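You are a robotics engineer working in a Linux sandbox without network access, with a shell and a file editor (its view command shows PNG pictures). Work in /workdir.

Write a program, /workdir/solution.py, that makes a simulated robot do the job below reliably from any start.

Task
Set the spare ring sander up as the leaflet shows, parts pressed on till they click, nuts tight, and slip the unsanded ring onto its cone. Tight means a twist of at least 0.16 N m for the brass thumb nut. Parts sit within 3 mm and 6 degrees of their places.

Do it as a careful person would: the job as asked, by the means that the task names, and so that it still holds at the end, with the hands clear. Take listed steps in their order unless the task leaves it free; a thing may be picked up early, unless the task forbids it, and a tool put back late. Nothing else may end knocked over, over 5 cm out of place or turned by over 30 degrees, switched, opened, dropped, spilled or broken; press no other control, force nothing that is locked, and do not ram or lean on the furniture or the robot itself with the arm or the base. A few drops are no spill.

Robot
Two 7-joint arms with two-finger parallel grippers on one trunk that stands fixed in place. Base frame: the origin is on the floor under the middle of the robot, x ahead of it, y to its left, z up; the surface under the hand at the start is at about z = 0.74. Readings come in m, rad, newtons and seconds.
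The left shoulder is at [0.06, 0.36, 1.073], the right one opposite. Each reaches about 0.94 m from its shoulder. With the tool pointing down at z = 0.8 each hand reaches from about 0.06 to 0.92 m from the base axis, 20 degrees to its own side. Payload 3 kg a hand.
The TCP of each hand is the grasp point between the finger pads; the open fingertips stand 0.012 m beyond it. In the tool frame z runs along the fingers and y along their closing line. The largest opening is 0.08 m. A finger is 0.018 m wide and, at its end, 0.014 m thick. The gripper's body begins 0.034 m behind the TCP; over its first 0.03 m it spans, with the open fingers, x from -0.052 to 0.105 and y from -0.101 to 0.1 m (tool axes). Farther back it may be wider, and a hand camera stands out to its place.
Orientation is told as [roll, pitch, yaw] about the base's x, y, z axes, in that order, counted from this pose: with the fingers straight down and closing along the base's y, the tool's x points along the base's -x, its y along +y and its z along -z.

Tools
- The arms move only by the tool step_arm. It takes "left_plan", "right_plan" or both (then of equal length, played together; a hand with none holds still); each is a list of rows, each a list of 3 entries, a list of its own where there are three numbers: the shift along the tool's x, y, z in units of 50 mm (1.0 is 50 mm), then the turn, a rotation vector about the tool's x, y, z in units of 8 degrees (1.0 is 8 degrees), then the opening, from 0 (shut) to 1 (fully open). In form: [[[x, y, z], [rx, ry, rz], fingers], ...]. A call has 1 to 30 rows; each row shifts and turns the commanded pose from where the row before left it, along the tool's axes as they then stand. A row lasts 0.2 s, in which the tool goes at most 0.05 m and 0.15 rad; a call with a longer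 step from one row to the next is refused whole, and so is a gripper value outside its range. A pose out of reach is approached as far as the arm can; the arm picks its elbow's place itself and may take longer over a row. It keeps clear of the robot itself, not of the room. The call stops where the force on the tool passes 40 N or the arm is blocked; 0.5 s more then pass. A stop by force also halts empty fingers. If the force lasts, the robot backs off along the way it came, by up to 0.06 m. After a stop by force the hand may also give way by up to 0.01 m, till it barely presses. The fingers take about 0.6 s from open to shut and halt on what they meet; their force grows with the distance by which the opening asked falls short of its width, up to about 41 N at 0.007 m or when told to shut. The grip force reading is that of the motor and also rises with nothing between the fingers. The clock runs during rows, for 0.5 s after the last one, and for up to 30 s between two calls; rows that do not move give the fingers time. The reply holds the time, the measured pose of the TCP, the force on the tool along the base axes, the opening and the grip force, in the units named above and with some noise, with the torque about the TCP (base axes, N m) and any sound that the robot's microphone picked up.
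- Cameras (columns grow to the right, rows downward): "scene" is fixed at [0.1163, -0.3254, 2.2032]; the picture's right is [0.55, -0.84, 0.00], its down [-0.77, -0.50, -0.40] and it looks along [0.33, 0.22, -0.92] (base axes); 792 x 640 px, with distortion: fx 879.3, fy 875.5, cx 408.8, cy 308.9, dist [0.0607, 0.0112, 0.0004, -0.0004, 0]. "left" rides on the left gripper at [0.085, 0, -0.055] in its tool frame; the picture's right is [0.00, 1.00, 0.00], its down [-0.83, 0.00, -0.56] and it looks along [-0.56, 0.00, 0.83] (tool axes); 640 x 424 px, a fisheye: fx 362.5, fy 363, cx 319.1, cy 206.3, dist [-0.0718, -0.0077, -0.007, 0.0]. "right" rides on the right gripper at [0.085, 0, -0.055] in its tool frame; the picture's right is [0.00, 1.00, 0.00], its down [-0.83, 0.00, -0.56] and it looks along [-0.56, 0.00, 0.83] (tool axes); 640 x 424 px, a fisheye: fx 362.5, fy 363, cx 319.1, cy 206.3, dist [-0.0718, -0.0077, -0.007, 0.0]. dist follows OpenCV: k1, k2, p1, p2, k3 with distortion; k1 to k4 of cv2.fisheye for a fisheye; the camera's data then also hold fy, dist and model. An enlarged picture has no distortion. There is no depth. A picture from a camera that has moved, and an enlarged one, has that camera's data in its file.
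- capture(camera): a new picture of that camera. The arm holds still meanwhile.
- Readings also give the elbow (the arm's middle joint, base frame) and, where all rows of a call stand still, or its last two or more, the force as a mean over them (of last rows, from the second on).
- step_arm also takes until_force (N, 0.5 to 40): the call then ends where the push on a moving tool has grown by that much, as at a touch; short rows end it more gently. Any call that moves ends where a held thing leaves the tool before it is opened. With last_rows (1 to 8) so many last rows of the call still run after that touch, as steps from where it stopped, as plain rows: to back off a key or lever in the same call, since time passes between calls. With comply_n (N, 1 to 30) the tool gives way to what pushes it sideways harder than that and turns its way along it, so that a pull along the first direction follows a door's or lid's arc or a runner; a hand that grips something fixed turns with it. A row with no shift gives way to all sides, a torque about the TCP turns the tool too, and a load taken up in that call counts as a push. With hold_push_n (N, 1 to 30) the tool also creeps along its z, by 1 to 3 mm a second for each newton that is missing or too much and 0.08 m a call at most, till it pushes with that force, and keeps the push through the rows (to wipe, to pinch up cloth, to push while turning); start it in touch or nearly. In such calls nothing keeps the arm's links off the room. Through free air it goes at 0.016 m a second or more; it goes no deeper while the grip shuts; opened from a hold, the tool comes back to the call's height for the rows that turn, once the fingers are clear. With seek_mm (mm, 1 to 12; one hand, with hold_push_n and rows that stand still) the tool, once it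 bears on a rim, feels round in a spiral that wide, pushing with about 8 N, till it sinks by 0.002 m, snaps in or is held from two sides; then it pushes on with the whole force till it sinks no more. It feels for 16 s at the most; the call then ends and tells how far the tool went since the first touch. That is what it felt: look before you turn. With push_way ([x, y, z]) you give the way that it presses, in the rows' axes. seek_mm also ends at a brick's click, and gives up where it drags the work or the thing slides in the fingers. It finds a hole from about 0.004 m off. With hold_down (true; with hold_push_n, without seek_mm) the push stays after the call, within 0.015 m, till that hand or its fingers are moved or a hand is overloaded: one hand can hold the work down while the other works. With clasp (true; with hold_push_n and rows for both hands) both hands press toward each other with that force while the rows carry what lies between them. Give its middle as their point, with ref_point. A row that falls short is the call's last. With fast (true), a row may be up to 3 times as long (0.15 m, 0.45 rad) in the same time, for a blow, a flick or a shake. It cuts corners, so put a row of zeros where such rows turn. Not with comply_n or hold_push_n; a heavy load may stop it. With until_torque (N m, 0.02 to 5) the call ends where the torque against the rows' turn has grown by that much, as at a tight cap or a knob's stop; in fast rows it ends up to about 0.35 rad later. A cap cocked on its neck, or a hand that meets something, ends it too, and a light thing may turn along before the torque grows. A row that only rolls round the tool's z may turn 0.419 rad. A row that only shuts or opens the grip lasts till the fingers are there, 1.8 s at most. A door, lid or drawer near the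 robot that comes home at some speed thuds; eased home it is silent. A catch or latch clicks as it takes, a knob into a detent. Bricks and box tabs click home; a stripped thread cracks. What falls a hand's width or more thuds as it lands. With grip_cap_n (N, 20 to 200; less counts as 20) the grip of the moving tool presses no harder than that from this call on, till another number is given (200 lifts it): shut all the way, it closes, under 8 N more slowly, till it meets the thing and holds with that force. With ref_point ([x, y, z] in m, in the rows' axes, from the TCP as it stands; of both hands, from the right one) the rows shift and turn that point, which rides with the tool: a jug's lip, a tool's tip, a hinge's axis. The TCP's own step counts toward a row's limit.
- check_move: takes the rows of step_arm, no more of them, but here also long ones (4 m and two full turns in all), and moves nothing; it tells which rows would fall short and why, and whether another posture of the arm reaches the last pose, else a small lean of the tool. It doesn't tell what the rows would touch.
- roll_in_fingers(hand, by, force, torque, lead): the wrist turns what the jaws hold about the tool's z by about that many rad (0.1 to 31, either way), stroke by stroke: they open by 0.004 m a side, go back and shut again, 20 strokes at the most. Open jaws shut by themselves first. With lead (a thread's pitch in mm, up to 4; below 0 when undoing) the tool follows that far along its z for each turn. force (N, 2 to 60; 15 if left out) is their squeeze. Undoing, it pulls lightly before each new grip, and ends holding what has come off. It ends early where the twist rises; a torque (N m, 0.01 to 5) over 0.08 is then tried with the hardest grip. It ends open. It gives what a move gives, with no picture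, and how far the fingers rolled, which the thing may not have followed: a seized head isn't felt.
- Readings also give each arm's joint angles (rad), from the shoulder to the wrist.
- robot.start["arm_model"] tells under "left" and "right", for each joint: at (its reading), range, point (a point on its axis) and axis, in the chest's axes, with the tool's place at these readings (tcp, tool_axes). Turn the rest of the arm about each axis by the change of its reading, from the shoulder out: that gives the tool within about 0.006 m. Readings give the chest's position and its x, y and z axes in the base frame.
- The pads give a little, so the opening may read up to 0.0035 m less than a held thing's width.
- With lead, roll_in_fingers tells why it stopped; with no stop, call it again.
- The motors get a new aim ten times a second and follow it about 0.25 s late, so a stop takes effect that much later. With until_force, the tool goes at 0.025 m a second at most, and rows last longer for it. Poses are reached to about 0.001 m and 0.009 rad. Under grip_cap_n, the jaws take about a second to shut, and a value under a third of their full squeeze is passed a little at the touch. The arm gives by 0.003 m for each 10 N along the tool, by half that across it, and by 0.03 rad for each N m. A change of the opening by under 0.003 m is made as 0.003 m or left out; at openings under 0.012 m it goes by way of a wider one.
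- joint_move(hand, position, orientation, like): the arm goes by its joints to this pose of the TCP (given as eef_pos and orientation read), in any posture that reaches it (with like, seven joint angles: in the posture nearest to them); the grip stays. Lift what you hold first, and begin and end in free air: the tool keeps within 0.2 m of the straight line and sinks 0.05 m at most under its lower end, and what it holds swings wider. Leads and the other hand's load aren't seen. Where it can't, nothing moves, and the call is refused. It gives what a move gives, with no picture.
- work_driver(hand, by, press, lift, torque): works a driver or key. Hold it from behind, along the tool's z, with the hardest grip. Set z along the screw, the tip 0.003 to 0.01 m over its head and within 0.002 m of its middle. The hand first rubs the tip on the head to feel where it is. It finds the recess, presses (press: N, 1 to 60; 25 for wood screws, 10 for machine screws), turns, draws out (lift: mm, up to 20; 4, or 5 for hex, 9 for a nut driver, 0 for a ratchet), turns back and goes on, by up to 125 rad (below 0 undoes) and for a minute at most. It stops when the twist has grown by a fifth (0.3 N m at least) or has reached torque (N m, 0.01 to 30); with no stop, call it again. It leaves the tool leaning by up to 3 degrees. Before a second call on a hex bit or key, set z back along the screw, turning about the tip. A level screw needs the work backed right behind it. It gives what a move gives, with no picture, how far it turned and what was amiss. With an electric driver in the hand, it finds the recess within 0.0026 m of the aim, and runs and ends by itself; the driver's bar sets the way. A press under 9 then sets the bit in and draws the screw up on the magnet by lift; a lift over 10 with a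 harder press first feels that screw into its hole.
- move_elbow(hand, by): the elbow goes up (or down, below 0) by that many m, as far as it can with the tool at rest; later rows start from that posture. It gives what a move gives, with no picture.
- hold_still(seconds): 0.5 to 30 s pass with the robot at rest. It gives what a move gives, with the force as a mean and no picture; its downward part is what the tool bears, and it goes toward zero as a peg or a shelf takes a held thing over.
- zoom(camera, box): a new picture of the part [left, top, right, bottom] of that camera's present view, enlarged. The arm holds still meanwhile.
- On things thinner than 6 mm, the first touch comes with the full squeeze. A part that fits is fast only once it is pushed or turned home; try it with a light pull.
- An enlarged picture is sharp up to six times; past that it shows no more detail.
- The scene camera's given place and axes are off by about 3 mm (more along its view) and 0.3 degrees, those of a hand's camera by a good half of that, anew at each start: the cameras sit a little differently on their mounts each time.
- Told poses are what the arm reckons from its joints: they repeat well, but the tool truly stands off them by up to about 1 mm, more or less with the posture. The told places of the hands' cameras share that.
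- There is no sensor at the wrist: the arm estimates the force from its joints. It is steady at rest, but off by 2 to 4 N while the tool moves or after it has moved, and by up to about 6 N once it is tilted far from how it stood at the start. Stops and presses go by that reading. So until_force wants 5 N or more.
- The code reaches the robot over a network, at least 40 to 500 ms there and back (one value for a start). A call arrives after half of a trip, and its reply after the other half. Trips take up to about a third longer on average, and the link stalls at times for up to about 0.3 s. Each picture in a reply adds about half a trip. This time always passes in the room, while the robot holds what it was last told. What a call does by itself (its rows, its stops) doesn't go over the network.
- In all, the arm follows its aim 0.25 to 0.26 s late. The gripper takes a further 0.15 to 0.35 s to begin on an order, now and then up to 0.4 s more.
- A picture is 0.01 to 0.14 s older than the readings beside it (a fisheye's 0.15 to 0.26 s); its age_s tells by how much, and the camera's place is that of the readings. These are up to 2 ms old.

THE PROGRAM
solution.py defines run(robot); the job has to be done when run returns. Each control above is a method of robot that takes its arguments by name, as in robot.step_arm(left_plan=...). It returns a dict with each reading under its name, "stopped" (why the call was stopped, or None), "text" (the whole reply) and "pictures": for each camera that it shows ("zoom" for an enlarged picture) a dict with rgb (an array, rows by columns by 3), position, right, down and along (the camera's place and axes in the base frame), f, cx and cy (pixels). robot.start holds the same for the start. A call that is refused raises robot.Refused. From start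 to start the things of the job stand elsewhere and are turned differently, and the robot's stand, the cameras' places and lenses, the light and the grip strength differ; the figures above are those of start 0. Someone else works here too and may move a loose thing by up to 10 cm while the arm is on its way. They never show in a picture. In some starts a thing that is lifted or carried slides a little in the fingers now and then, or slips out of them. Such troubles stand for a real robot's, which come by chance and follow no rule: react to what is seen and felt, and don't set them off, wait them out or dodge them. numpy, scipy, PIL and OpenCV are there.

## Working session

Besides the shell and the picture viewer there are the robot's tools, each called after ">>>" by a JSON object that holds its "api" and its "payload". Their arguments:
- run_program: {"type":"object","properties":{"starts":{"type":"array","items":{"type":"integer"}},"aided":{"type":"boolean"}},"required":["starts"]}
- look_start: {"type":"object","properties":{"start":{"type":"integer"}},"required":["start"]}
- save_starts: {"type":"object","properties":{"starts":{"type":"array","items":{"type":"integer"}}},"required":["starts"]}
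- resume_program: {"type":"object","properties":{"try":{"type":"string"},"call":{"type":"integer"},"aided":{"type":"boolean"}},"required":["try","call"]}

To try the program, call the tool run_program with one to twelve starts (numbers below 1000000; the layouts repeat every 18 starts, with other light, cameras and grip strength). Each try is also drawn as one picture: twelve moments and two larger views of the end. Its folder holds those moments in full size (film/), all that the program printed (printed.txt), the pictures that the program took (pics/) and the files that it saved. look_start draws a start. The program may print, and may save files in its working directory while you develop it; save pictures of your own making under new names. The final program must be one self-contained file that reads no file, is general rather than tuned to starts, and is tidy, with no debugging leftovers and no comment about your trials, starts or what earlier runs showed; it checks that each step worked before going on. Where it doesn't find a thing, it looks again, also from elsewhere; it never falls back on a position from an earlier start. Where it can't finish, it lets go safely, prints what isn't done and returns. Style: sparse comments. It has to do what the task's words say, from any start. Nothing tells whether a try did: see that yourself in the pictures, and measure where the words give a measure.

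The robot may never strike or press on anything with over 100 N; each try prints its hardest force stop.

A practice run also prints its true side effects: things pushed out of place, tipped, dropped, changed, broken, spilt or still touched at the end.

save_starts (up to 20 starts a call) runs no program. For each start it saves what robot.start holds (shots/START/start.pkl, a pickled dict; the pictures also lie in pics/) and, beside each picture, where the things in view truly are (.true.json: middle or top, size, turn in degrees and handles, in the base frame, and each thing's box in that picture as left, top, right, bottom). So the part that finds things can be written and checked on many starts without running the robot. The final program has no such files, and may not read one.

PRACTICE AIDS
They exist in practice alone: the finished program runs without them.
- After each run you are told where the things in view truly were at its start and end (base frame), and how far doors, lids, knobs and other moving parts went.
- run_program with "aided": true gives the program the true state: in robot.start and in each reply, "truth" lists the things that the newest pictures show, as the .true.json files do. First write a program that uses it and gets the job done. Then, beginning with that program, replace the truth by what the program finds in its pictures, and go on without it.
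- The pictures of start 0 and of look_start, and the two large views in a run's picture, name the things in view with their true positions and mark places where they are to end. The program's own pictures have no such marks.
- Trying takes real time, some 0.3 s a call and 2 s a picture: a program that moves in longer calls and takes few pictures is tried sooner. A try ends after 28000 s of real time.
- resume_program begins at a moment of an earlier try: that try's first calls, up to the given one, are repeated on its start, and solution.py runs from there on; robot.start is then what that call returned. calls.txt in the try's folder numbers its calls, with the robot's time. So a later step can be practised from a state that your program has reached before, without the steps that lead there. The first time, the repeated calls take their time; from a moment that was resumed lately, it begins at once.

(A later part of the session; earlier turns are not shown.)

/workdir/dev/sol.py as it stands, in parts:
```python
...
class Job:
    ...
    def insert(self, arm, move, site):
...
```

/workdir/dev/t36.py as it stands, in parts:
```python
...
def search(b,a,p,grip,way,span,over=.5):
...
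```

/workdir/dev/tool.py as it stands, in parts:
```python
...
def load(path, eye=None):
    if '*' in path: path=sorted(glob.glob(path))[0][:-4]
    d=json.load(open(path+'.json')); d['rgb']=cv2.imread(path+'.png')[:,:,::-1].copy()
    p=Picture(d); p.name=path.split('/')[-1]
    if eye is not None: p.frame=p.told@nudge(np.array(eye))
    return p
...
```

```bash
cd /workdir/runs; awk '$1>=158 && $1<=330' 016_start39/calls.log | grep -v picture | sed 's/\[[a-z]* joints allow a turn about the tool.s z of://' | cut -c1-330 | awk '$1<=222 || $1>=285'; cat 016_start39/calls.txt | sed -n 115,121p | cut -c1-300
```

```text
158 60 l [722.5 220.5 824.1] 60/49 F [-0.60 2.70 -0.20] op 49.6 q [0.14 1.02 -0.20 1.20 0.87 1.53 0.73] room 1.23 elbow [0.69 23.5 2.82] W 442  [4.887, -1.396]]
158 off [0.10 0.00 0.53] 0.11
169 61 l [786.8 -34.8 1016.6] -90/-30 F [0.20 0.80 -0.40] op 79.7 q [0.35 0.95 0.10 0.85 0.43 1.17 -1.30] room 0.62 elbow [-2.43 -5.60 -0.36] W 469  [2.443, -3.491]]
169 off [-0.02 -0.26 -0.14] 0.29
172 63 l [786.9 9.70 939.3] -90/-30 F [0.40 0.50 -1.30] op 79.7 q [0.31 0.91 0.08 1.10 0.52 1.00 -1.47] room 1.42 elbow [-2.38 -6.78 0.33] W 480  [2.443, -3.665]]
172 off [-0.01 -0.02 -0.72] 0.13
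178 65 l [726.4 205.8 827.6] 150/-30 F [0.60 -1.40 0.60] op 35.8 q [0.21 1.14 0.12 0.85 -0.23 1.66 -3.34] room 0.21 elbow [-2.03 -8.49 1.16] W 499  [0.349, -5.76]]
178 off [0.57 0.26 -0.03] 0.45
190 67 l [731.0 94.3 1000.6] -50/1/15 F [1.40 -0.50 1.00] op 79.7 q [0.44 0.74 -0.19 1.14 0.35 1.44 -0.66] room 1.58 elbow [5.26 17.3 1.38] W 535  [3.142, -2.793]]
196 68 l [786.4 -15.8 978.7] 90/30 F [1.60 -0.90 -1.80] op 79.7 q [0.56 0.95 -0.34 0.97 0.83 1.17 1.65] room 0.29 elbow [8.73 24.5 5.77] W 550  [5.585, -0.349]]
196 off [-0.49 -0.57 0.23] 0.44
198 70 l [735.0 39.3 964.2] 90/30 F [1.50 -0.90 0.50] op 79.7 q [0.65 0.69 -0.39 1.45 0.89 1.04 1.45] room 0.46 elbow [14.4 42.1 7.36] W 558  [5.934, -0.698]]
198 off [-0.29 0.18 -0.75] 0.31
204 72 l [728.5 206.4 826.5] -37/30 F [0.70 -0.40 1.70] op 36.2 q [0.43 1.15 -0.30 0.88 0.07 1.62 -0.43] room 0.74 elbow [7.25 22.7 2.57] W 575  [3.316, -2.618]]
204 off [0.24 -0.38 -0.28] 0.10
206 74 l [727.5 207.2 775.7] -37/30 F [-0.90 -1.30 1.40] op 36.2 q [0.41 1.24 -0.28 0.84 0.07 1.57 -0.41] room 0.61 elbow [6.45 20.1 2.95] W 583  [3.316, -2.618]]
206 off [-0.25 -0.31 -0.74] 0.17
208 75 l [727.9 207.0 766.5] -37/30 F [0.10 -1.20 1.20] op 36.2 q [0.41 1.26 -0.28 0.82 0.07 1.57 -0.41] room 0.54 elbow [6.01 18.8 2.81] W 587  [3.316, -2.618]]
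210 76 l [727.9 206.9 766.6] -37/30 F [0.30 -1.10 0.90] op 25.9 q [0.41 1.26 -0.28 0.82 0.07 1.57 -0.41] room 0.54 elbow [6.00 18.8 2.81] W 592  [3.316, -2.618]]
212 77 l [727.9 206.9 766.6] -37/30 F [-0.10 -1.00 0.80] op 25.9 q [0.41 1.26 -0.28 0.82 0.07 1.57 -0.41] room 0.54 elbow [6.00 18.8 2.81] W 597  [3.316, -2.618]]
213 78 l [727.9 207.0 826.1] -37/30 F [-0.50 -0.90 2.00] op 25.9 q [0.42 1.14 -0.29 0.89 0.06 1.62 -0.43] room 0.78 elbow [7.12 21.9 2.42] W 603  [3.316, -2.618]]
213 off [0.14 -0.47 -0.43] 0.21
221 79 l [784.9 -40.4 950.4] 90/30 F [0.70 0.50 -0.70] op 25.9 q [0.56 1.01 -0.28 0.92 0.81 1.12 1.67] room 0.27 elbow [7.58 19.9 4.39] W 634  [5.585, -0.349]]
222 80 l [784.8 -40.7 950.2] 90/30 F [0.30 0.60 -0.80] op 25.9 q [0.56 1.01 -0.28 0.92 0.81 1.12 1.67] room 0.27 elbow [7.71 19.6 3.77] W 640  [5.585, -0.349]]
222 off [-0.72 0.02 0.77] 0.35
288 110 r [329.1 -559.3 1118.9] -0/0 F [0.10 0.60 -2.60] op 0.00 q [0.07 -0.86 -0.56 2.57 -0.42 1.36 -0.23] room 1.74 elbow [74.9 142.7 33.4] W 846  [3.665, -4.014]]
288 off [-0.86 0.70 -1.06] 0.21
294 111 l [646.1 378.7 831.4] -142/-30 F [0.30 0.20 -1.30] op 57.0 q [2.19 -1.13 -2.05 1.64 -0.63 1.38 -2.18] room 0.84 elbow [29.3 -174.7 89.9] W 858  [1.571, -4.712]]
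294 off [0.25 0.06 0.32] 0.03
296 113 l [645.4 377.0 781.5] -142/-30 F [-1.30 -0.60 1.80] op 57.0 q [2.22 -1.20 -2.11 1.61 -0.68 1.32 -2.19] room 0.82 elbow [37.0 -175.3 91.6] W 866  [1.571, -4.712]]
296 off [-0.33 -0.13 0.39] 0.06
298 114 l [645.6 377.5 771.5] -142/-30 F [-2.00 -0.80 2.40] op 57.0 q [2.22 -1.22 -2.12 1.61 -0.69 1.31 -2.19] room 0.82 elbow [38.3 -174.7 90.6] W 870  [1.571, -4.712]]
300 115 l [645.6 377.5 771.5] -142/-30 F [-1.80 -0.90 2.80] op 47.0 q [2.22 -1.22 -2.12 1.61 -0.69 1.31 -2.19] room 0.82 elbow [38.3 -174.7 90.6] W 875  [1.571, -4.712]]
301 116 l [645.6 377.6 771.5] -142/-30 F [-1.80 -0.90 2.50] op 47.0 q [2.22 -1.22 -2.12 1.61 -0.69 1.31 -2.19] room 0.82 elbow [38.3 -174.7 90.6] W 881  [1.571, -4.712]]
303 117 l [645.5 377.2 830.8] -142/-30 F [0.00 0.80 -1.30] op 47.0 q [2.18 -1.13 -2.05 1.64 -0.63 1.38 -2.18] room 0.84 elbow [30.2 -176.2 90.1] W 888  [1.571, -4.712]]
303 off [-0.29 0.10 -0.24] 0.04
308 118 l [765.4 21.6 1060.7] -98/-28 F [-0.70 0.80 -1.90] op 47.0 q [2.86 -1.23 -1.71 1.02 -0.80 1.35 -1.02] room 1.46 elbow [-52.0 -98.5 79.0] W 913 [left hand out of reach, approached as far as the arm can: row 18 (row 18: joint 1 at its end (1 is at the shoulder); short by 0.029 m and 0.052 rad) left joints allow a turn abou
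310 120 l [765.9 18.9 1057.9] -97/-29 F [0.40 1.20 -2.40] op 47.0 q [2.86 -1.32 -1.59 1.01 -0.94 1.40 -0.97] room 1.48 elbow [-55.9 -99.6 94.1] W 922 [left hand out of reach, approached as far as the arm can: row 1 (row 1: joint 1 at its end (1 is at the shoulder); short by 0.005 m and 0.0 rad) left joints allow a turn about the
316 121 l [774.8 17.0 1038.6] -94/-29 F [0.60 2.00 -1.30] op 47.0 q [2.86 -1.33 -1.62 1.03 -0.94 1.33 -0.93] room 1.48 elbow [-54.3 -103.6 94.6] W 950  [2.618, -2.967]]
323 122 l [782.5 12.3 1019.7] -91/-30 F [0.50 -1.10 -1.20] op 47.0 q [2.86 -1.38 -1.61 1.03 -0.99 1.28 -0.89] room 1.45 elbow [-52.3 -106.3 99.4] W 976  [2.793, -2.793]]
325 123 l [784.5 12.8 1015.5] -90/-30 F [1.50 0.00 -1.20] op 47.0 q [2.86 -1.36 -1.64 1.04 -0.97 1.25 -0.88] room 1.45 elbow [-52.1 -106.7 97.7] W 985 [left hand out of reach, approached as far as the arm can: row 7 (row 7: joint 1 at its end (1 is at the shoulder); short by 0.003 m and 0.0 rad) left joints allow a turn about th
328 124 l [786.6 10.8 1009.5] -89/-30 F [0.90 -0.40 -2.00] op 47.0 q [2.85 -1.42 -1.58 1.04 -1.06 1.26 -0.84] room 1.45 elbow [-53.5 -109.9 108.1] W 997  [2.793, -2.793]]
115 299.7 s step_arm
116 301.2 s step_arm
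117 302.8 s step_arm
118 307.9 s step_arm
119 308.1 s zoom
120 309.5 s step_arm
121 316.3 s step_arm
```

```bash
cd /workdir/runs; for n in 30 31 32 33 34 35 36 37 38 39 40 41; do echo "== $n: $(grep ' off ' 016_start$n/log.txt | sed 's/ off//' | head -12 | tr '\n' '|')"; done; python - <<'E'
import pickle
s=pickle.load(open('/workdir/shots/0/start.pkl','rb'))
import json
m=s['arm_model']
print(json.dumps(m,default=lambda x:x.tolist())[:3000])
E
```

```text
== 30: 13 [-0.03 18.5 -1.21] 0.22|17 [-2.65 -1.07 -0.14] 0.44|891 [-2.17 1.39 0.27] 0.27|
== 31: 12 [-1.12 16.5 -0.62] 0.29|44 [-1.88 -0.29 -0.46] 0.13|542 [-0.94 -0.00 -1.58] 0.10|565 [-1.57 0.40 0.41] 0.25|588 [-1.02 1.20 0.70] 0.14|946 [1.31 -1.84 -1.28] 0.39|1071 [-0.49 1.59 -0.34] 0.14|
== 32: 13 [-0.27 18.4 0.07] 0.25|18 [1.13 1.18 -0.39] 0.49|58 [1.10 1.58 0.86] 0.47|387 [0.96 -0.18 1.56] 0.44|480 [-1.01 2.66 0.22] 0.89|483 [0.02 -5.39 -2.48] 0.82|1533 [0.95 1.24 -0.78] 0.21|1537 [-1.26 0.83 -1.40] 0.18|
== 33: 14 [-0.31 18.1 -0.43] 0.10|338 [-0.13 1.23 -1.22] 0.27|952 [0.21 -1.77 1.57] 0.15|
== 34: 13 [-0.42 17.7 -0.44] 0.08|18 [-1.98 -1.10 -0.87] 0.17|135 [-0.62 66.8 -0.59] 6.95|145 [-1.42 1.41 -5.52] 0.42|200 [1.51 -1.11 -0.92] 0.28|279 [-0.84 0.57 -1.41] 0.24|316 [0.51 -0.05 1.77] 0.12|337 [-2.02 -0.23 -1.83] 0.29|361 [-1.24 -1.17 -0.96] 0.25|367 [0.28 2.41 -1.03] 0.36|
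== 35: 15 [-0.21 17.4 -0.46] 0.24|20 [-2.77 -0.88 -0.38] 0.46|40 [-0.61 -0.55 -1.48] 0.18|60 [1.05 0.91 1.60] 0.46|204 [-1.50 0.12 -1.32] 0.35|209 [-1.94 -2.03 1.58] 0.33|1015 [-1.57 1.54 0.47] 0.26|1337 [0.81 1.56 -0.04] 0.17|1354 [-1.10 -1.90 -0.32] 0.29|
== 36: 15 [-1.16 17.5 -0.65] 0.16|20 [-1.63 -0.44 -0.48] 0.28|44 [2.56 1.63 -0.46] 0.38|53 [-1.56 -1.15 -0.17] 0.16|128 [-0.71 -1.86 -0.75] 0.19|149 [0.34 1.81 -1.06] 0.26|
== 37: 14 [-0.68 18.2 -0.53] 0.13|287 [-0.56 1.38 0.88] 0.24|1020 [-1.21 1.14 -0.03] 0.53|1188 [-0.57 0.19 -2.22] 0.32|1192 [-0.67 1.92 -0.28] 0.38|
== 38: 14 [-0.76 16.9 -0.53] 0.14|568 [0.57 1.55 0.14] 0.33|1416 [-2.29 1.62 -2.11] 0.32|1611 [1.36 -0.98 0.26] 0.22|
== 39: 15 [-1.15 15.7 -0.51] 0.12|254 [1.76 1.33 0.93] 0.39|308 [-20.6 61.9 60.5] 7.97|310 [-19.8 59.3 67.3] 6.65|370 [-0.16 39.0 6.64] 21.5|398 [16.2 16.4 0.03] 44.0|400 [15.1 16.7 -0.01] 43.2|413 [-11.0 7.02 -6.12] 7.30|422 [69.2 11.6 -47.0] 37.5|424 [-75.6 -5.62 -45.9] 72.2|427 [-49.5 176.6 -93.9] 103.5|430 [75.1 328.2 -13.1] 126.3|
== 40: 15 [-0.74 16.8 -0.53] 0.23|21 [-2.17 -0.52 1.02] 0.35|89 [2.05 0.42 1.24] 0.26|146 [1.95 0.04 0.03] 0.21|189 [-1.06 -1.27 -1.56] 0.38|393 [-0.19 1.02 1.57] 0.13|425 [0.72 -0.39 -1.56] 0.26|430 [-1.02 0.22 -1.61] 0.30|590 [0.41 -0.82 -1.60] 0.21|913 [1.95 -2.84 -2.47] 0.65|918 [-0.97 -1.41 0.13] 0.19|959 [1.66 -1.44 -2.36] 0.27|
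== 41: 15 [-0.61 16.5 -0.72] 0.16|20 [-2.10 -0.44 -0.06] 0.19|64 [0.52 1.66 -1.72] 0.38|
{"left": {"at": [0.13369, 0.08273, 0.0548, 1.93819, -0.00436, 1.1205, 0.19164], "range": [[-2.86234, 2.86234], [-1.72788, 1.72788], [-2.86234, 2.86234], [0.10472, 3.03687], [-2.86234, 2.86234], [-0.57596, 3.12414], [-3.64774, 2.07694]], "point": [[0.06, 0.36, 0.0], [0.06, 0.36, 0.0], [0.0859, 0.3565, 0.3149], [0.1666, 0.3411, 0.3081], [0.5415, 0.2692, 0.2154], [0.5415, 0.2692, 0.2154], [0.6279, 0.2525, 0.1084]], "axis": [[0.0, 0.0, -1.0], [0.1334, 0.9911, 0.0], [-0.0819, 0.011, -0.9966], [0.1873, 0.9823, -0.0045], [-0.8842, 0.1706, 0.4349], [0.1892, 0.9819, -0.0006], [-0.0002, 0.0006, 1.0]], "slides": [false, false, false, false, false, false, false], "tcp": [0.6279, 0.2524, 0.0084], "tool_axes": [[-1.0, -0.0013, -0.0002], [-0.0013, 1.0, -0.0006], [0.0002, -0.0006, -1.0]]}, "right": {"at": [0.12846, -0.1323, 0.10297, 2.08392, 0.01484, 1.18909, 0.22515], "range": [[-2.86234, 2.86234], [-1.72788, 1.72788], [-2.86234, 2.86234], [0.10472, 3.03687], [-2.86234, 2.86234], [-0.57596, 3.12414], [-3.64774, 2.07694]], "point": [[0.06, -0.36, 0.0], [0.06, -0.36, 0.0], [0.0187, -0.3653, 0.3132], [0.0983, -0.3465, 0.3241], [0.4753, -0.2589, 0.2576], [0.4753, -0.2589, 0.2576], [0.5611, -0.2393, 0.1506]], "axis": [[0.0, 0.0, 1.0], [-0.1281, 0.9918, 0.0], [-0.1308, -0.0169, 0.9913], [-0.2285, 0.9735, -0.0136], [0.9047, 0.2071, -0.3724], [-0.2231, 0.9748, 0.0002], [0.0001, 0.0003, -1.0]], "slides": [false, false, false, false, false, false, false], "tcp": [0.5611, -0.2393, 0.0506], "tool_axes": [[-1.0, 0.0002, -0.0001], [0.0002, 1.0, 0.0003], [0.0001, 0.0003, -1.0]]}}
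```

```bash
cd /workdir/runs; cat > /workdir/dev/q.py <<'E'
import re,glob,sys,numpy as np
def rows(f):
    for l in open(f):
        m=re.match(r'(\d+) (\d+) ([lr]) \[(.*?)\] (\S+) F .*? q \[(.*?)\] room (\S+) elbow \[(.*?)\]',l)
        if m: yield int(m[1]),m[3],np.array(m[4].split(),float),m[5],np.array(m[6].split(),float),float(m[7]),np.array(m[8].split(),float),l
if __name__=='__main__':
  for f in sorted(glob.glob('/workdir/runs/01[3-9]_*/calls.log')):
    prev={}; n=0
    for r in rows(f):
        t,a,p,d,q,room,el,l=r
        if abs(q[0])>1.3 and a in prev and abs(prev[a][4][0])<=1.3:
            o=prev[a]; print(f.split('/')[3],a,'FLIP t',o[0],o[2].round(),o[3],o[4],'->',t,p.round(),d,q)
        if 'out of reach' in l or 'short by' in l:
            n+=1
            if n<3: print(f.split('/')[3],a,'SHORT',t,p.round(),d,q,room,re.search(r'\(row.*?\)[^)]*\)',l)[0][:110] if '(row' in l else l[-200:])
        prev[a]=r
E
python /workdir/dev/q.py | cut -c1-260; grep -A1 -B2 "^135 " 016_start34/calls.log | cut -c1-500
```

```text
130 off [-1.11 0.52 -0.70] 0.24
130 57 picture
135 58 l [399.4 -333.1 956.5] -173/33 F [-2.60 -0.20 0.60] op 80.0 q [0.93 0.83 0.46 1.25 -1.00 1.20 -1.36] room 1.34 elbow [-44.9 -15.0 10.1] W 388 [left hand out of reach, approached as far as the arm can: row 7 (row 7: the arm would meet the other arm; short by 0.032 m and 0.052 rad) left joints allow a turn about the tool's z of: [2.269, -0.175]]
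135 59 picture
145 60 l [328.6 561.4 1114.5] 0/0 F [-1.20 0.80 0.20] op 80.0 q [-0.25 -0.75 -0.33 2.60 -0.23 1.27 -0.42] room 1.75 elbow [47.0 -72.4 9.36] W 411 [left joints allow a turn about the tool's z of: [4.014, -3.665]]Traceback (most recent call last):
  File "/workdir/dev/q.py", line 15, in <module>
    if n<3: print(f.split('/')[3],a,'SHORT',t,p.round(),d,q,room,re.search(r'\(row.*?\)[^)]*\)',l)[0][:110] if '(row' in l else l[-200:])
                                                                 ~~~~~~~~~~~~~~~~~~~~~~~~~~~~~~~~~^^^
TypeError: 'NoneType' object is not subscriptable
```

```bash
cd /workdir/runs; sed -i "s/re.search(r'.(row.\*?.)\[^)\]\*.)',l)\[0\]\[:110\] if '(row' in l else l\[-200:\]/l[l.find('(row'):][:100]/" /workdir/dev/q.py; grep -n "SHORT" /workdir/dev/q.py | cut -c1-200; python /workdir/dev/q.py | cut -c1-240
```

```text
15:            if n<3: print(f.split('/')[3],a,'SHORT',t,p.round(),d,q,room,l[l.find('(row'):][:100])
013_start0 l SHORT 15 [ 633.   17. 1134.] -0/25 [0.42 0.92 0.16 0.46 0.11 2.14 0.58] 0.01 (row 10: the arm is stretched; short by 0.017 m and 0.0 rad) left joints allow a turn about the tool
013_start1 l SHORT 15 [ 633.   16. 1134.] 0/25 [0.45 0.96 0.04 0.39 0.19 2.17 0.57] 0.02 (row 10: the arm is stretched; short by 0.017 m and 0.0 rad) left joints allow a turn about the tool
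013_start1 r SHORT 113 [ 400. -276.  999.] -180/34 [ 0.73 -0.83 -0.68  3.03 -1.35  0.54 -1.94] 0.35 (row 11: the arm would meet the robot's body; short by 0.025 m and 0.0 rad) right joints allow a tur
013_start12 l SHORT 13 [ 632.   18. 1134.] -0/25 [0.42 0.96 0.16 0.38 0.11 2.18 0.58] 0.03 (row 10: the arm is stretched; short by 0.019 m and 0.0 rad) left joints allow a turn about the tool
013_start13 l SHORT 14 [ 633.   17. 1133.] -0/25 [0.4  0.9  0.2  0.5  0.08 2.12 0.58] -0.01 (row 9: the arm is stretched; short by 0.018 m and 0.0 rad) left joints allow a turn about the tool'
013_start16 l SHORT 14 [ 633.   17. 1134.] 0/25 [0.42 0.93 0.14 0.46 0.13 2.14 0.58] 0.0 (row 9: the arm is stretched; short by 0.017 m and 0.0 rad) left joints allow a turn about the tool'
013_start16 r SHORT 1913 [ 400. -270.  999.] -180/34 [ 0.75 -0.82 -0.68  3.03 -1.35  0.54 -1.92] 0.33 (row 8: the arm would meet the robot's body; short by 0.016 m and 0.0 rad) right joints allow a turn
013_start16 r FLIP t 1944 [ 862. -101.  956.] 180/34 [ 0.66  0.91 -0.46  1.29  0.24  0.46 -2.86] -> 1950 [622. 101. 956.] 180/34 [ 1.42  0.68 -0.78  1.82  0.04  0.39 -2.31]
013_start17 l SHORT 14 [ 632.   16. 1133.] 0/25 [0.42 0.92 0.15 0.46 0.11 2.14 0.58] 0.0 (row 10: the arm is stretched; short by 0.017 m and 0.0 rad) left joints allow a turn about the tool
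013_start2 l SHORT 16 [ 632.   18. 1134.] -0/25 [0.41 0.9  0.17 0.51 0.1  2.12 0.58] 0.01 (row 9: the arm is stretched; short by 0.018 m and 0.0 rad) left joints allow a turn about the tool'
013_start3 l SHORT 13 [ 633.   17. 1134.] 0/25 [0.43 0.92 0.1  0.47 0.15 2.14 0.57] 0.0 (row 9: the arm is stretched; short by 0.017 m and 0.0 rad) left joints allow a turn about the tool'
013_start4 l SHORT 14 [ 633.   17. 1134.] 0/25 [0.43 0.92 0.12 0.47 0.13 2.14 0.57] 0.02 (row 10: the arm is stretched; short by 0.017 m and 0.0 rad) left joints allow a turn about the tool
013_start5 l SHORT 14 [ 633.   16. 1133.] 0/25 [0.42 0.89 0.14 0.53 0.12 2.11 0.57] 0.0 (row 9: the arm is stretched; short by 0.017 m and 0.0 rad) left joints allow a turn about the tool'
013_start6 l SHORT 18 [ 632.   15. 1133.] -0/25 [0.41 0.92 0.19 0.47 0.09 2.14 0.58] 0.01 (row 9: the arm is stretched; short by 0.016 m and 0.0 rad) left joints allow a turn about the tool'
013_start6 l FLIP t 341 [753. 279. 823.] -16/-30 [-0.05  0.71  0.18  1.95  0.08 -0.02 -0.31] -> 347 [447. 500. 830.] -90/-30 [-1.81  0.7   1.18  2.52 -0.35  0.7  -1.88]
013_start7 l SHORT 14 [ 633.   18. 1134.] -0/25 [0.42 0.94 0.14 0.43 0.12 2.15 0.58] 0.01 (row 10: the arm is stretched; short by 0.018 m and 0.0 rad) left joints allow a turn about the tool
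014_start0 l SHORT 15 [ 633.   17. 1134.] -0/25 [0.42 0.92 0.16 0.47 0.11 2.13 0.58] 0.01 (row 9: the arm is stretched; short by 0.018 m and 0.0 rad) left joints allow a turn about the tool'
014_start1 l SHORT 16 [ 634.   18. 1133.] -0/25 [0.45 0.95 0.03 0.4  0.2  2.17 0.56] 0.02 (row 10: the arm is stretched; short by 0.019 m and 0.0 rad) left joints allow a turn about the tool
014_start10 l SHORT 17 [ 633.   16. 1134.] 0/25 [0.42 0.92 0.15 0.47 0.11 2.13 0.58] 0.01 (row 9: the arm is stretched; short by 0.016 m and 0.0 rad) left joints allow a turn about the tool'
014_start10 l FLIP t 260 [ 541.  -50. 1047.] -180/17 [ 1.    0.18 -0.27  1.98 -0.21  0.78 -2.26] -> 266 [ 452. -349. 1046.] -180/34 [ 1.33  0.81 -0.27  1.06 -0.4   1.07 -1.82]
014_start10 l FLIP t 504 [ 751. -125.  869.] -5/-37/-17 [ 1.1   1.26 -0.76  0.99  0.07  0.74  0.78] -> 509 [ 680. -144.  869.] -5/-37/-17 [ 1.31  1.13 -0.8   1.31  0.04  0.65  0.86]
014_start11 l SHORT 15 [ 632.   16. 1134.] -0/25 [0.42 0.96 0.18 0.4  0.09 2.17 0.58] 0.03 (row 10: the arm is stretched; short by 0.015 m and 0.0 rad) left joints allow a turn about the tool
014_start13 l SHORT 15 [ 632.   16. 1134.] -0/25 [0.41 0.91 0.17 0.48 0.1  2.13 0.58] 0.01 (row 9: the arm is stretched; short by 0.017 m and 0.0 rad) left joints allow a turn about the tool'
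014_start14 l SHORT 15 [ 633.   18. 1134.] 0/25 [0.42 0.93 0.15 0.44 0.12 2.15 0.58] -0.01 (row 10: the arm is stretched; short by 0.019 m and 0.0 rad) left joints allow a turn about the tool
014_start15 l SHORT 14 [ 633.   18. 1134.] -0/25 [0.41 0.88 0.18 0.53 0.1  2.11 0.57] 0.02 (row 9: the arm is stretched; short by 0.018 m and 0.0 rad) left joints allow a turn about the tool'
014_start15 l FLIP t 288 [ 440. -231. 1024.] 90/50 [ 1.1   0.33 -0.13  1.93  1.37  0.48  1.41] -> 296 [ 417. -342. 1025.] -30/-20 [ 1.38  0.69 -0.34  1.32  0.02  0.88  0.62]
014_start2 l SHORT 16 [ 633.   18. 1134.] -0/25 [0.41 0.88 0.17 0.53 0.1  2.11 0.57] 0.01 (row 9: the arm is stretched; short by 0.018 m and 0.0 rad) left joints allow a turn about the tool'
014_start2 l SHORT 225 [ 390.  287. 1025.] -150/50 [ 0.91 -0.9  -0.46  3.03 -1.43  1.08 -1.22] 0.79 (row 7: joint 4 at its end (1 is at the shoulder); short by 0.006 m and 0.0 rad) left joints allow a
014_start2 l FLIP t 322 [467. 314. 868.] -120/17 [ 1.    0.   -0.89  2.71 -0.75  0.41 -1.29] -> 328 [344. 327. 868.] -120/17 [ 2.41  0.9  -1.62  3.03  1.23  0.65 -2.54]
014_start2 l FLIP t 350 [787. 151. 949.] -91/-20 [ 0.76  0.96 -0.9   1.26  1.1   1.32 -1.82] -> 354 [457. 294. 833.] -107/-20 [ 1.33  0.41 -1.19  2.57  1.1   0.84 -2.64]
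014_start2 l FLIP t 359 [456. 296. 772.] -107/-20 [ 1.13  0.6  -0.95  2.51  1.33  0.85 -2.81] -> 361 [456. 296. 832.] -107/-20 [ 1.33  0.4  -1.19  2.58  1.1   0.83 -2.64]
014_start2 l FLIP t 385 [785.  96. 994.] -90/-21 [ 0.78  0.94 -0.87  1.15  1.06  1.37 -1.68] -> 393 [ 386. -358.  820.] -180/45 [ 1.93  1.45 -1.11  1.24  0.47  0.75 -1.87]
014_start2 l FLIP t 490 [ 633. -341. 1024.] 150/50 [ 1.22  1.08 -0.58  0.96  0.15  0.4  -2.66] -> 497 [ 386. -358.  820.] -180/43 [ 1.84  1.3  -0.92  1.26  0.2   0.69 -1.76]
014_start3 l SHORT 13 [ 633.   17. 1133.] 0/25 [0.43 0.86 0.09 0.57 0.16 2.09 0.56] 0.04 (row 9: the arm is stretched; short by 0.018 m and 0.0 rad) left joints allow a turn about the tool'
014_start5 l SHORT 14 [ 633.   17. 1134.] 0/25 [0.41 0.87 0.14 0.55 0.12 2.1  0.57] 0.02 (row 9: the arm is stretched; short by 0.018 m and 0.0 rad) left joints allow a turn about the tool'
014_start8 l SHORT 16 [ 633.   16. 1134.] -0/25 [0.41 0.92 0.18 0.46 0.09 2.14 0.58] -0.0 (row 9: the arm is stretched; short by 0.017 m and 0.0 rad) left joints allow a turn about the tool'
014_start9 l SHORT 13 [ 632.   13. 1133.] 0/25 [0.42 0.95 0.17 0.42 0.1  2.15 0.59] 0.01 (row 10: the arm is stretched; short by 0.013 m and 0.0 rad) left joints allow a turn about the tool
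015_start0 l SHORT 16 [ 633.   17. 1134.] -0/25 [0.41 0.92 0.17 0.47 0.1  2.14 0.58] 0.01 (row 10: the arm is stretched; short by 0.017 m and 0.0 rad) left joints allow a turn about the tool
015_start10 l SHORT 17 [ 633.   16. 1133.] 0/25 [0.42 0.92 0.15 0.46 0.11 2.14 0.58] 0.0 (row 9: the arm is stretched; short by 0.016 m and 0.0 rad) left joints allow a turn about the tool'
015_start10 l FLIP t 503 [690. 161. 868.] -90/17 [ 0.86  0.74 -0.59  1.68  0.13  0.94 -1.27] -> 507 [632. 134. 848.] -150/50 [ 1.49  0.92 -1.07  2.19 -0.58  0.11 -1.27]
015_start10 r FLIP t 747 [ 785. -388.  850.] 60/-20 [-0.7   0.94  0.75  1.58 -0.4   0.69 -0.98] -> 751 [ 330. -559. 1121.] -0/0 [-1.34 -0.85  0.56  2.57  0.42  1.37 -1.04]
015_start11 l SHORT 14 [ 633.   17. 1133.] 0/25 [0.42 0.96 0.17 0.39 0.1  2.17 0.59] 0.03 (row 10: the arm is stretched; short by 0.017 m and 0.0 rad) left joints allow a turn about the tool
015_start11 r FLIP t 514 [ 684. -165.  869.] 150/17 [ 0.56  0.53 -0.25  1.96 -0.21  0.48 -2.08] -> 516 [ 632. -133.  848.] 150/50 [ 1.45  0.87 -1.04  2.17 -0.76  0.14 -1.14]
015_start13 l SHORT 15 [ 632.   17. 1133.] -0/25 [0.41 0.87 0.16 0.56 0.11 2.1  0.57] 0.03 (row 9: the arm is stretched; short by 0.017 m and 0.0 rad) left joints allow a turn about the tool'
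015_start14 l SHORT 15 [ 633.   18. 1134.] -0/25 [0.43 0.97 0.14 0.38 0.12 2.18 0.58] 0.03 (row 10: the arm is stretched; short by 0.019 m and 0.0 rad) left joints allow a turn about the tool
015_start15 l SHORT 15 [ 633.   18. 1134.] -0/25 [0.41 0.9  0.16 0.51 0.11 2.12 0.57] -0.01 (row 9: the arm is stretched; short by 0.018 m and 0.0 rad) left joints allow a turn about the tool'
015_start15 l FLIP t 342 [698. 219. 867.] -90/17 [ 0.6   0.65 -0.36  1.73 -0.09  0.89 -1.22] -> 346 [640. 191. 846.] -150/50 [ 1.33  0.83 -1.05  2.17 -1.15  0.09 -0.86]
015_start2 l SHORT 16 [ 633.   18. 1134.] -0/25 [0.4  0.89 0.19 0.53 0.09 2.11 0.58] 0.04 (row 9: the arm is stretched; short by 0.018 m and 0.0 rad) left joints allow a turn about the tool'
015_start2 l FLIP t 458 [586. 249. 925.] -120/34 [ 1.14  0.26 -0.83  2.31 -0.69  0.65 -1.21] -> 464 [352.  84. 925.] -120/34 [ 1.46 -0.04 -0.51  2.53 -0.66  1.03 -0.68]
015_start2 r FLIP t 998 [611.  21. 869.] 90/17 [ 1.08  0.79 -0.53  1.53  0.15  1.09 -1.  ] -> 1001 [578.  73. 847.] 120/50 [ 1.36  1.01 -0.65  1.42 -0.29  1.19 -1.06]
015_start20 l SHORT 17 [ 633.   18. 1133.] -0/25 [0.42 0.94 0.16 0.42 0.11 2.16 0.58] 0.01 (row 10: the arm is stretched; short by 0.019 m and 0.0 rad) left joints allow a turn about the tool
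015_start20 r FLIP t 694 [538.  79. 869.] -150/17 [ 0.45  0.52  0.28  2.03 -0.52  0.37 -2.53] -> 697 [477.  82. 848.] -180/50 [ 1.36  0.53 -0.49  2.12 -1.55  0.46 -0.73]
015_start28 l SHORT 14 [ 633.   16. 1134.] -0/25 [0.41 0.94 0.18 0.44 0.1  2.15 0.58] -0.01 (row 10: the arm is stretched; short by 0.017 m and 0.0 rad) left joints allow a turn about the tool
015_start28 l FLIP t 352 [ 330.  560. 1120.] -0/0 [ 0.4  -1.06 -0.77  2.54 -0.65  1.52 -0.01] -> 399 [730. 182. 811.] 119/45 [ 2.59 -0.98 -2.3   1.9   0.42  0.11  1.54]
015_start28 l SHORT 427 [662. -64. 856.] 0/-20 [ 2.86 -1.68 -1.55  1.58 -2.01  1.49  1.3 ] 0.84 (row 10: joint 1 at its end (1 is at the shoulder); short by 0.021 m and 0.0 rad) left joints allow 
015_start4 l SHORT 14 [ 633.   18. 1134.] -0/25 [0.42 0.9  0.13 0.5  0.13 2.12 0.57] 0.01 (row 9: the arm is stretched; short by 0.018 m and 0.0 rad) left joints allow a turn about the tool'
015_start4 l FLIP t 200 [ 329.  558. 1119.] 0/0 [ 0.28 -0.98 -0.7   2.56 -0.56  1.46 -0.09] -> 216 [613. 203. 832.] -90/-10 [ 2.43 -0.76 -2.2   2.11 -0.74  0.65 -0.87]
015_start4 l SHORT 257 [828.  64. 986.] -147/16/-14 [ 2.86 -1.45 -1.54  1.11 -1.71  1.37 -1.72] 1.47 (row 10: joint 1 at its end (1 is at the shoulder); short by 0.007 m and 0.052 rad) left joints allo
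015_start8 l SHORT 16 [ 633.   17. 1134.] -0/25 [0.41 0.88 0.18 0.54 0.1  2.1  0.58] 0.02 (row 9: the arm is stretched; short by 0.018 m and 0.0 rad) left joints allow a turn about the tool'
015_start9 l SHORT 13 [ 633.   18. 1133.] -0/25 [0.42 0.96 0.18 0.39 0.09 2.17 0.58] 0.03 (row 10: the arm is stretched; short by 0.019 m and 0.0 rad) left joints allow a turn about the tool
016_start30 l SHORT 13 [ 634.   18. 1133.] -0/25 [0.42 0.94 0.16 0.42 0.1  2.15 0.58] 0.0 (row 10: the arm is stretched; short by 0.018 m and 0.0 rad) left joints allow a turn about the tool
016_start31 l SHORT 12 [ 633.   16. 1134.] -0/25 [0.42 0.91 0.17 0.48 0.1  2.13 0.58] 0.01 (row 9: the arm is stretched; short by 0.017 m and 0.0 rad) left joints allow a turn about the tool'
016_start32 l SHORT 13 [ 634.   18. 1134.] 0/25 [0.42 0.92 0.15 0.46 0.11 2.14 0.58] 0.0 (row 10: the arm is stretched; short by 0.018 m and 0.0 rad) left joints allow a turn about the tool
016_start32 l FLIP t 341 [342.  51. 925.] 60/34 [ 1.07 -0.12 -0.38  2.66  0.91  0.71  0.99] -> 347 [ 341. -250.  924.] 60/34 [ 1.31  0.47 -0.26  1.89  1.04  0.73  1.35]
016_start32 l FLIP t 691 [702. 183. 924.] -120/34 [ 1.01  0.63 -0.72  1.83 -0.28  0.74 -1.48] -> 694 [535. 150. 925.] -120/34 [ 1.45  0.28 -0.91  2.3  -0.56  0.77 -1.11]
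016_start32 l FLIP t 698 [703. 434. 924.] -120/34 [ 0.69  0.53 -0.79  2.06 -0.37  0.41 -1.74] -> 705 [303. -16. 925.] -120/34 [ 1.91  0.17 -0.75  2.32 -0.4   1.09 -0.69]
016_start32 l FLIP t 719 [649. -86. 925.] -180/34 [ 1.19  0.68 -0.58  1.78 -0.16  0.34 -2.2 ] -> 724 [ 398. -215.  925.] -180/34 [ 1.83  0.61 -0.78  1.95 -0.28  0.52 -1.72]
016_start33 l SHORT 14 [ 634.   18. 1134.] 0/25 [0.42 0.94 0.14 0.44 0.12 2.15 0.58] 0.01 (row 10: the arm is stretched; short by 0.018 m and 0.0 rad) left joints allow a turn about the tool
016_start34 l SHORT 13 [ 633.   18. 1134.] 0/25 [0.43 0.95 0.14 0.41 0.12 2.16 0.58] 0.0 (row 10: the arm is stretched; short by 0.017 m and 0.0 rad) left joints allow a turn about the tool
016_start34 l SHORT 135 [ 399. -333.  956.] -173/33 [ 0.93  0.83  0.46  1.25 -1.    1.2  -1.36] 1.34 (row 7: the arm would meet the other arm; short by 0.032 m and 0.052 rad) left joints allow a turn a
016_start34 r FLIP t 316 [621. 100. 959.] -180/34 [-0.1   0.83  1.07  1.72 -1.5   0.99 -1.56] -> 337 [ 328. -560. 1118.] -0/0 [-2.54  1.25  2.3   2.52 -0.79  1.68  0.15]
016_start34 r FLIP t 391 [ 810. -664.  868.] 90/17 [-0.78  1.39  1.18  0.85 -1.48  1.41 -1.52] -> 407 [ 330. -559. 1119.] -0/-0 [-2.57  1.22  2.31  2.52 -0.77  1.65  0.13]
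016_start35 l SHORT 15 [ 634.   17. 1134.] -0/25 [0.41 0.92 0.18 0.48 0.09 2.13 0.58] -0.03 (row 9: the arm is stretched; short by 0.018 m and 0.0 rad) left joints allow a turn about the tool'
016_start36 l SHORT 15 [ 633.   18. 1134.] -0/25 [0.41 0.89 0.16 0.53 0.11 2.11 0.57] 0.0 (row 9: the arm is stretched; short by 0.018 m and 0.0 rad) left joints allow a turn about the tool'
016_start37 l SHORT 14 [ 633.   18. 1134.] 0/25 [0.44 0.96 0.08 0.39 0.17 2.17 0.57] 0.03 (row 10: the arm is stretched; short by 0.019 m and 0.0 rad) left joints allow a turn about the tool
016_start38 l SHORT 14 [ 633.   17. 1134.] 0/25 [0.42 0.9  0.13 0.51 0.14 2.12 0.57] 0.01 (row 9: the arm is stretched; short by 0.017 m and 0.0 rad) left joints allow a turn about the tool'
016_start39 l SHORT 15 [ 633.   16. 1134.] 0/25 [0.41 0.92 0.18 0.46 0.09 2.14 0.59] 0.01 (row 9: the arm is stretched; short by 0.016 m and 0.0 rad) left joints allow a turn about the tool'
016_start39 l FLIP t 254 [ 332.  561. 1121.] -0/0 [ 0.2  -0.91 -0.65  2.55 -0.51  1.42 -0.15] -> 294 [646. 379. 831.] -142/-30 [ 2.19 -1.13 -2.05  1.64 -0.63  1.38 -2.18]
016_start39 l SHORT 308 [ 765.   22. 1061.] -98/-28 [ 2.86 -1.23 -1.71  1.02 -0.8   1.35 -1.02] 1.46 (row 18: joint 1 at its end (1 is at the shoulder); short by 0.029 m and 0.052 rad) left joints allo
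016_start39 l FLIP t 489 [ 330.  561. 1119.] 0/0 [ 0.79 -1.44 -0.87  2.48 -0.91  1.87  0.28] -> 507 [680. 471. 868.] 0/17 [ 2.09 -1.27 -1.81  1.53 -1.13  1.63  0.41]
016_start39 l FLIP t 546 [ 330.  560. 1119.] 0/-0 [ 0.7  -1.36 -0.86  2.5  -0.86  1.78  0.23] -> 622 [898. 412. 846.] -120/50 [ 2.73 -1.4  -2.11  0.98 -2.02  1.3  -1.36]
016_start39 l FLIP t 692 [ 330.  559. 1121.] 0/0 [ 0.69 -1.33 -0.85  2.5  -0.84  1.76  0.21] -> 718 [878. 382. 931.] 30/-20 [ 2.57 -1.19 -2.06  1.11 -1.3   1.14  1.  ]
016_start39 l FLIP t 828 [ 329.  561. 1116.] -0/-0 [ 0.78 -1.45 -0.87  2.5  -0.91  1.86  0.28] -> 846 [680. 471. 868.] 0/17 [ 2.09 -1.27 -1.81  1.53 -1.13  1.63  0.41]
016_start39 l FLIP t 885 [ 329.  559. 1121.] 0/-0 [ 0.73 -1.38 -0.85  2.5  -0.87  1.8   0.25] -> 961 [899. 414. 848.] -120/50 [ 2.72 -1.41 -2.09  0.98 -2.04  1.31 -1.36]
016_start39 l FLIP t 1025 [ 330.  559. 1120.] 0/-0 [ 0.64 -1.29 -0.85  2.51 -0.81  1.71  0.18] -> 1049 [878. 381. 930.] 30/-20 [ 2.59 -1.16 -2.12  1.11 -1.25  1.11  0.99]
016_start39 l FLIP t 1148 [ 328.  560. 1120.] 0/0 [ 0.79 -1.45 -0.86  2.49 -0.9   1.87  0.29] -> 1166 [679. 469. 868.] -0/17 [ 2.09 -1.28 -1.8   1.53 -1.14  1.64  0.41]
016_start39 r FLIP t 1382 [ 414. -433.  842.] 120/34 [-0.64 -0.    0.46  2.81 -1.72  0.45 -0.62] -> 1387 [ 300. -463.  842.] 97/33 [-1.68 -0.85  1.55  2.85 -2.11 -0.33  0.39]
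016_start40 l SHORT 15 [ 633.   17. 1134.] -0/25 [0.43 0.95 0.14 0.4  0.12 2.16 0.58] 0.03 (row 10: the arm is stretched; short by 0.017 m and 0.0 rad) left joints allow a turn about the tool
016_start40 l FLIP t 382 [786. -38. 993.] -90/-30 [-0.04  1.18  1.02  0.9  -0.48  1.11 -1.01] -> 388 [ 330.  560. 1121.] 0/0 [-2.57  1.21  2.31  2.52 -0.76  1.65  0.12]
016_start41 l SHORT 15 [ 633.   16. 1134.] -0/25 [0.4  0.91 0.21 0.49 0.07 2.12 0.59] -0.01 (row 10: the arm is stretched; short by 0.017 m and 0.0 rad) left joints allow a turn about the tool
```

```bash
cd /workdir/runs; grep -v "^[0-9]* fit .*\[[0-9]* [0-9]*\]" 016_start38/log.txt | grep -B14 -A22 "passed its limit" | cut -c1-190 | head -60; python - <<'E'
import sys; sys.path.insert(0,'/workdir/dev')
from q import rows
R=list(rows('/workdir/runs/016_start38/calls.log'))
k=[i for i,r in enumerate(R) if 'passed its limit' in r[7]][0]
for r in R[k-3:k+2]: print(r[7][:200])
E
```

```text
535 push 7 F [-0.60 0.40 4.80] went [0.10 0.10 -0.10] aim [-0.40 -0.10 -3.10]
537 push 11 F [-2.10 0.70 9.60] went [0.00 0.10 -0.20] aim [-0.70 0.10 -5.90]
539 push 15 F [1.60 0.70 13.2] went [0.00 0.00 -0.20] aim [-1.30 0.30 -8.50]
541 push 19 F [-1.30 0.00 16.8] went [0.00 0.00 -0.20] aim [-1.10 0.80 -11.1]
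542 push 23 F [-2.30 0.20 22.3] went [0.00 0.00 -0.30] aim [-1.60 0.80 -13.9]
544 push 27 F [1.80 -0.20 24.5] went [-0.10 0.00 -0.40] aim [-2.20 0.80 -16.1]
546 push 31 F [0.70 0.20 29.4] went [-0.10 -0.10 -0.40] aim [-2.00 1.10 -19.0]
548 push 35 F [-2.50 -0.30 34.5] went [-0.10 -0.10 -0.50] aim [-2.00 1.40 -21.5]
549 push 35 F [-0.60 0.60 34.2] went [-0.10 -0.10 -0.50] aim [-2.50 1.10 -21.8]
550 push 35 F [-0.60 0.60 34.3] went [-0.10 -0.10 -0.50] aim [-2.60 1.40 -22.2]
555 fit capacitor [207] share 0.54 moved [-0.55 -0.97 -1.82] [0.01 0.13 1.14 0.00 0.00 -0.00] at [785.5 100.8 921.2] 0.10
559 fit capacitor [209] share 0.75 moved [0.89 -0.40 3.19] [0.11 0.53 0.92 0.01 0.00 0.00] at [786.8 101.3 926.3] -0.13
559 proud 8.89 fast False
559 == press left 0/0
562 STOPPED stopped in row 9 (left hand): the force on the tool passed its limit at 48 N (the readings are from after the stop); the commanded pose is now the mea
562 TROUBLE capacitor the left arm was stopped: stopped in row 9 (left hand): the force on the tool passed its limit at 48 N (the readings are from after the stop); the commanded pose is now
562 fit capacitor [211] share 0.41 moved [0.13 -0.69 3.64] [0.26 0.05 0.40 0.00 0.00 0.00] at [786.9 100.6 929.9] 0.28
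564 fit capacitor [213] share 0.75 moved [-0.12 0.05 1.00] [-0.24 0.02 0.07 0.00 -0.00 0.00] at [786.7 101.4 927.3] -0.06
564 proud 9.88 fast False
564 == press left 0/0
568 off [0.57 1.55 0.14] 0.33
572 approach left 1.62 side [-0.32 -0.15 -0.00] of 6 F [-2.20 1.40 2.70] False
574 push 7 F [-1.40 0.40 4.80] went [0.00 0.00 -0.10] aim [0.04 0.22 -4.71]
576 push 11 F [0.40 -1.00 8.80] went [-0.10 0.00 -0.10] aim [-0.36 0.32 -7.61]
578 push 15 F [-0.40 -0.70 12.0] went [-0.10 0.00 -0.20] aim [-0.56 0.02 -10.3]
579 push 19 F [-0.30 0.40 18.1] went [-0.10 -0.10 -0.20] aim [-0.96 -0.08 -13.5]
581 push 23 F [-1.20 0.60 21.3] went [-0.10 -0.10 -0.30] aim [-1.16 0.22 -15.7]
583 push 27 F [0.70 -0.80 25.6] went [-0.20 -0.10 -0.30] aim [-1.46 0.52 -18.4]
584 push 31 F [-0.10 -0.60 28.8] went [-0.20 -0.10 -0.40] aim [-1.46 0.32 -20.7]
586 push 35 F [-1.30 -0.40 33.6] went [-0.20 -0.10 -0.40] aim [-1.66 0.22 -23.6]
588 push 35 F [0.90 0.40 33.5] went [-0.20 -0.20 -0.40] aim [-1.96 0.12 -24.3]
589 push 35 F [-1.70 -0.30 35.2] went [-0.20 -0.20 -0.40] aim [-1.66 0.52 -25.0]
593 fit capacitor [229] share 0.37 moved [0.24 0.10 1.27] [0.16 -0.19 0.31 -0.00 0.00 -0.00] at [786.9 101.5 928.5] 0.25
598 fit capacitor [231] share 0.90 moved [0.04 -1.34 -1.39] [0.38 0.17 -0.01 0.01 -0.01 -0.00] at [786.8 100.0 925.9] -0.07
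598 proud 8.49 fast False
598 == carry capacitor left -90/1 > -90/-0 True 0.00
604 fit capacitor [233] share 0.61 moved [-0.56 2.09 -0.08] [0.00 0.00 -1.57 -0.00 0.00 -0.00] at [786.2 102.1 925.8] -1.64
608 approach left -0.50 side [0.46 -0.31 0.00] of 10 F [-1.10 1.10 -0.70] False
553 205 l [785.7 101.8 952.0] 0/0 F [-1.70 0.50 1.40] op 0.00 q [0.81 1.06 -0.90 1.02 0.78 1.36 0.06] room 1.55 elbow [23.2 74.7 33.1] W 1746 [left joints allow a turn about the tool's z of: [3.84, -2
555 206 l [786.5 102.3 1002.4] 0/0 F [-1.70 0.30 -1.70] op 0.00 q [0.78 1.02 -0.90 0.93 0.74 1.46 0.09] room 1.12 elbow [17.2 64.0 27.4] W 1750 [left joints allow a turn about the tool's z of: [3.84, 
559 208 l [786.3 141.1 970.1] 90/34 F [-0.80 0.00 -0.90] op 79.6 q [0.70 0.91 -0.84 1.29 1.27 1.37 1.25] room 0.59 elbow [10.8 88.4 31.2] W 1760 [left joints allow a turn about the tool's z of: [4.887
562 210 l [780.0 130.4 966.2] 45/12/11 F [-1.30 -1.50 0.20] op 0.00 q [0.79 0.94 -0.89 1.22 1.00 1.34 0.64] room 1.11 elbow [18.2 90.5 34.7] W 1767 [left joints allow a turn about the tool's z of: [4.
564 212 l [786.9 142.0 973.7] 90/34 F [-1.00 0.10 -0.20] op 79.6 q [0.70 0.90 -0.84 1.28 1.26 1.38 1.26] room 0.59 elbow [10.3 86.7 30.7] W 1775 [left joints allow a turn about the tool's z of: [4.887
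```

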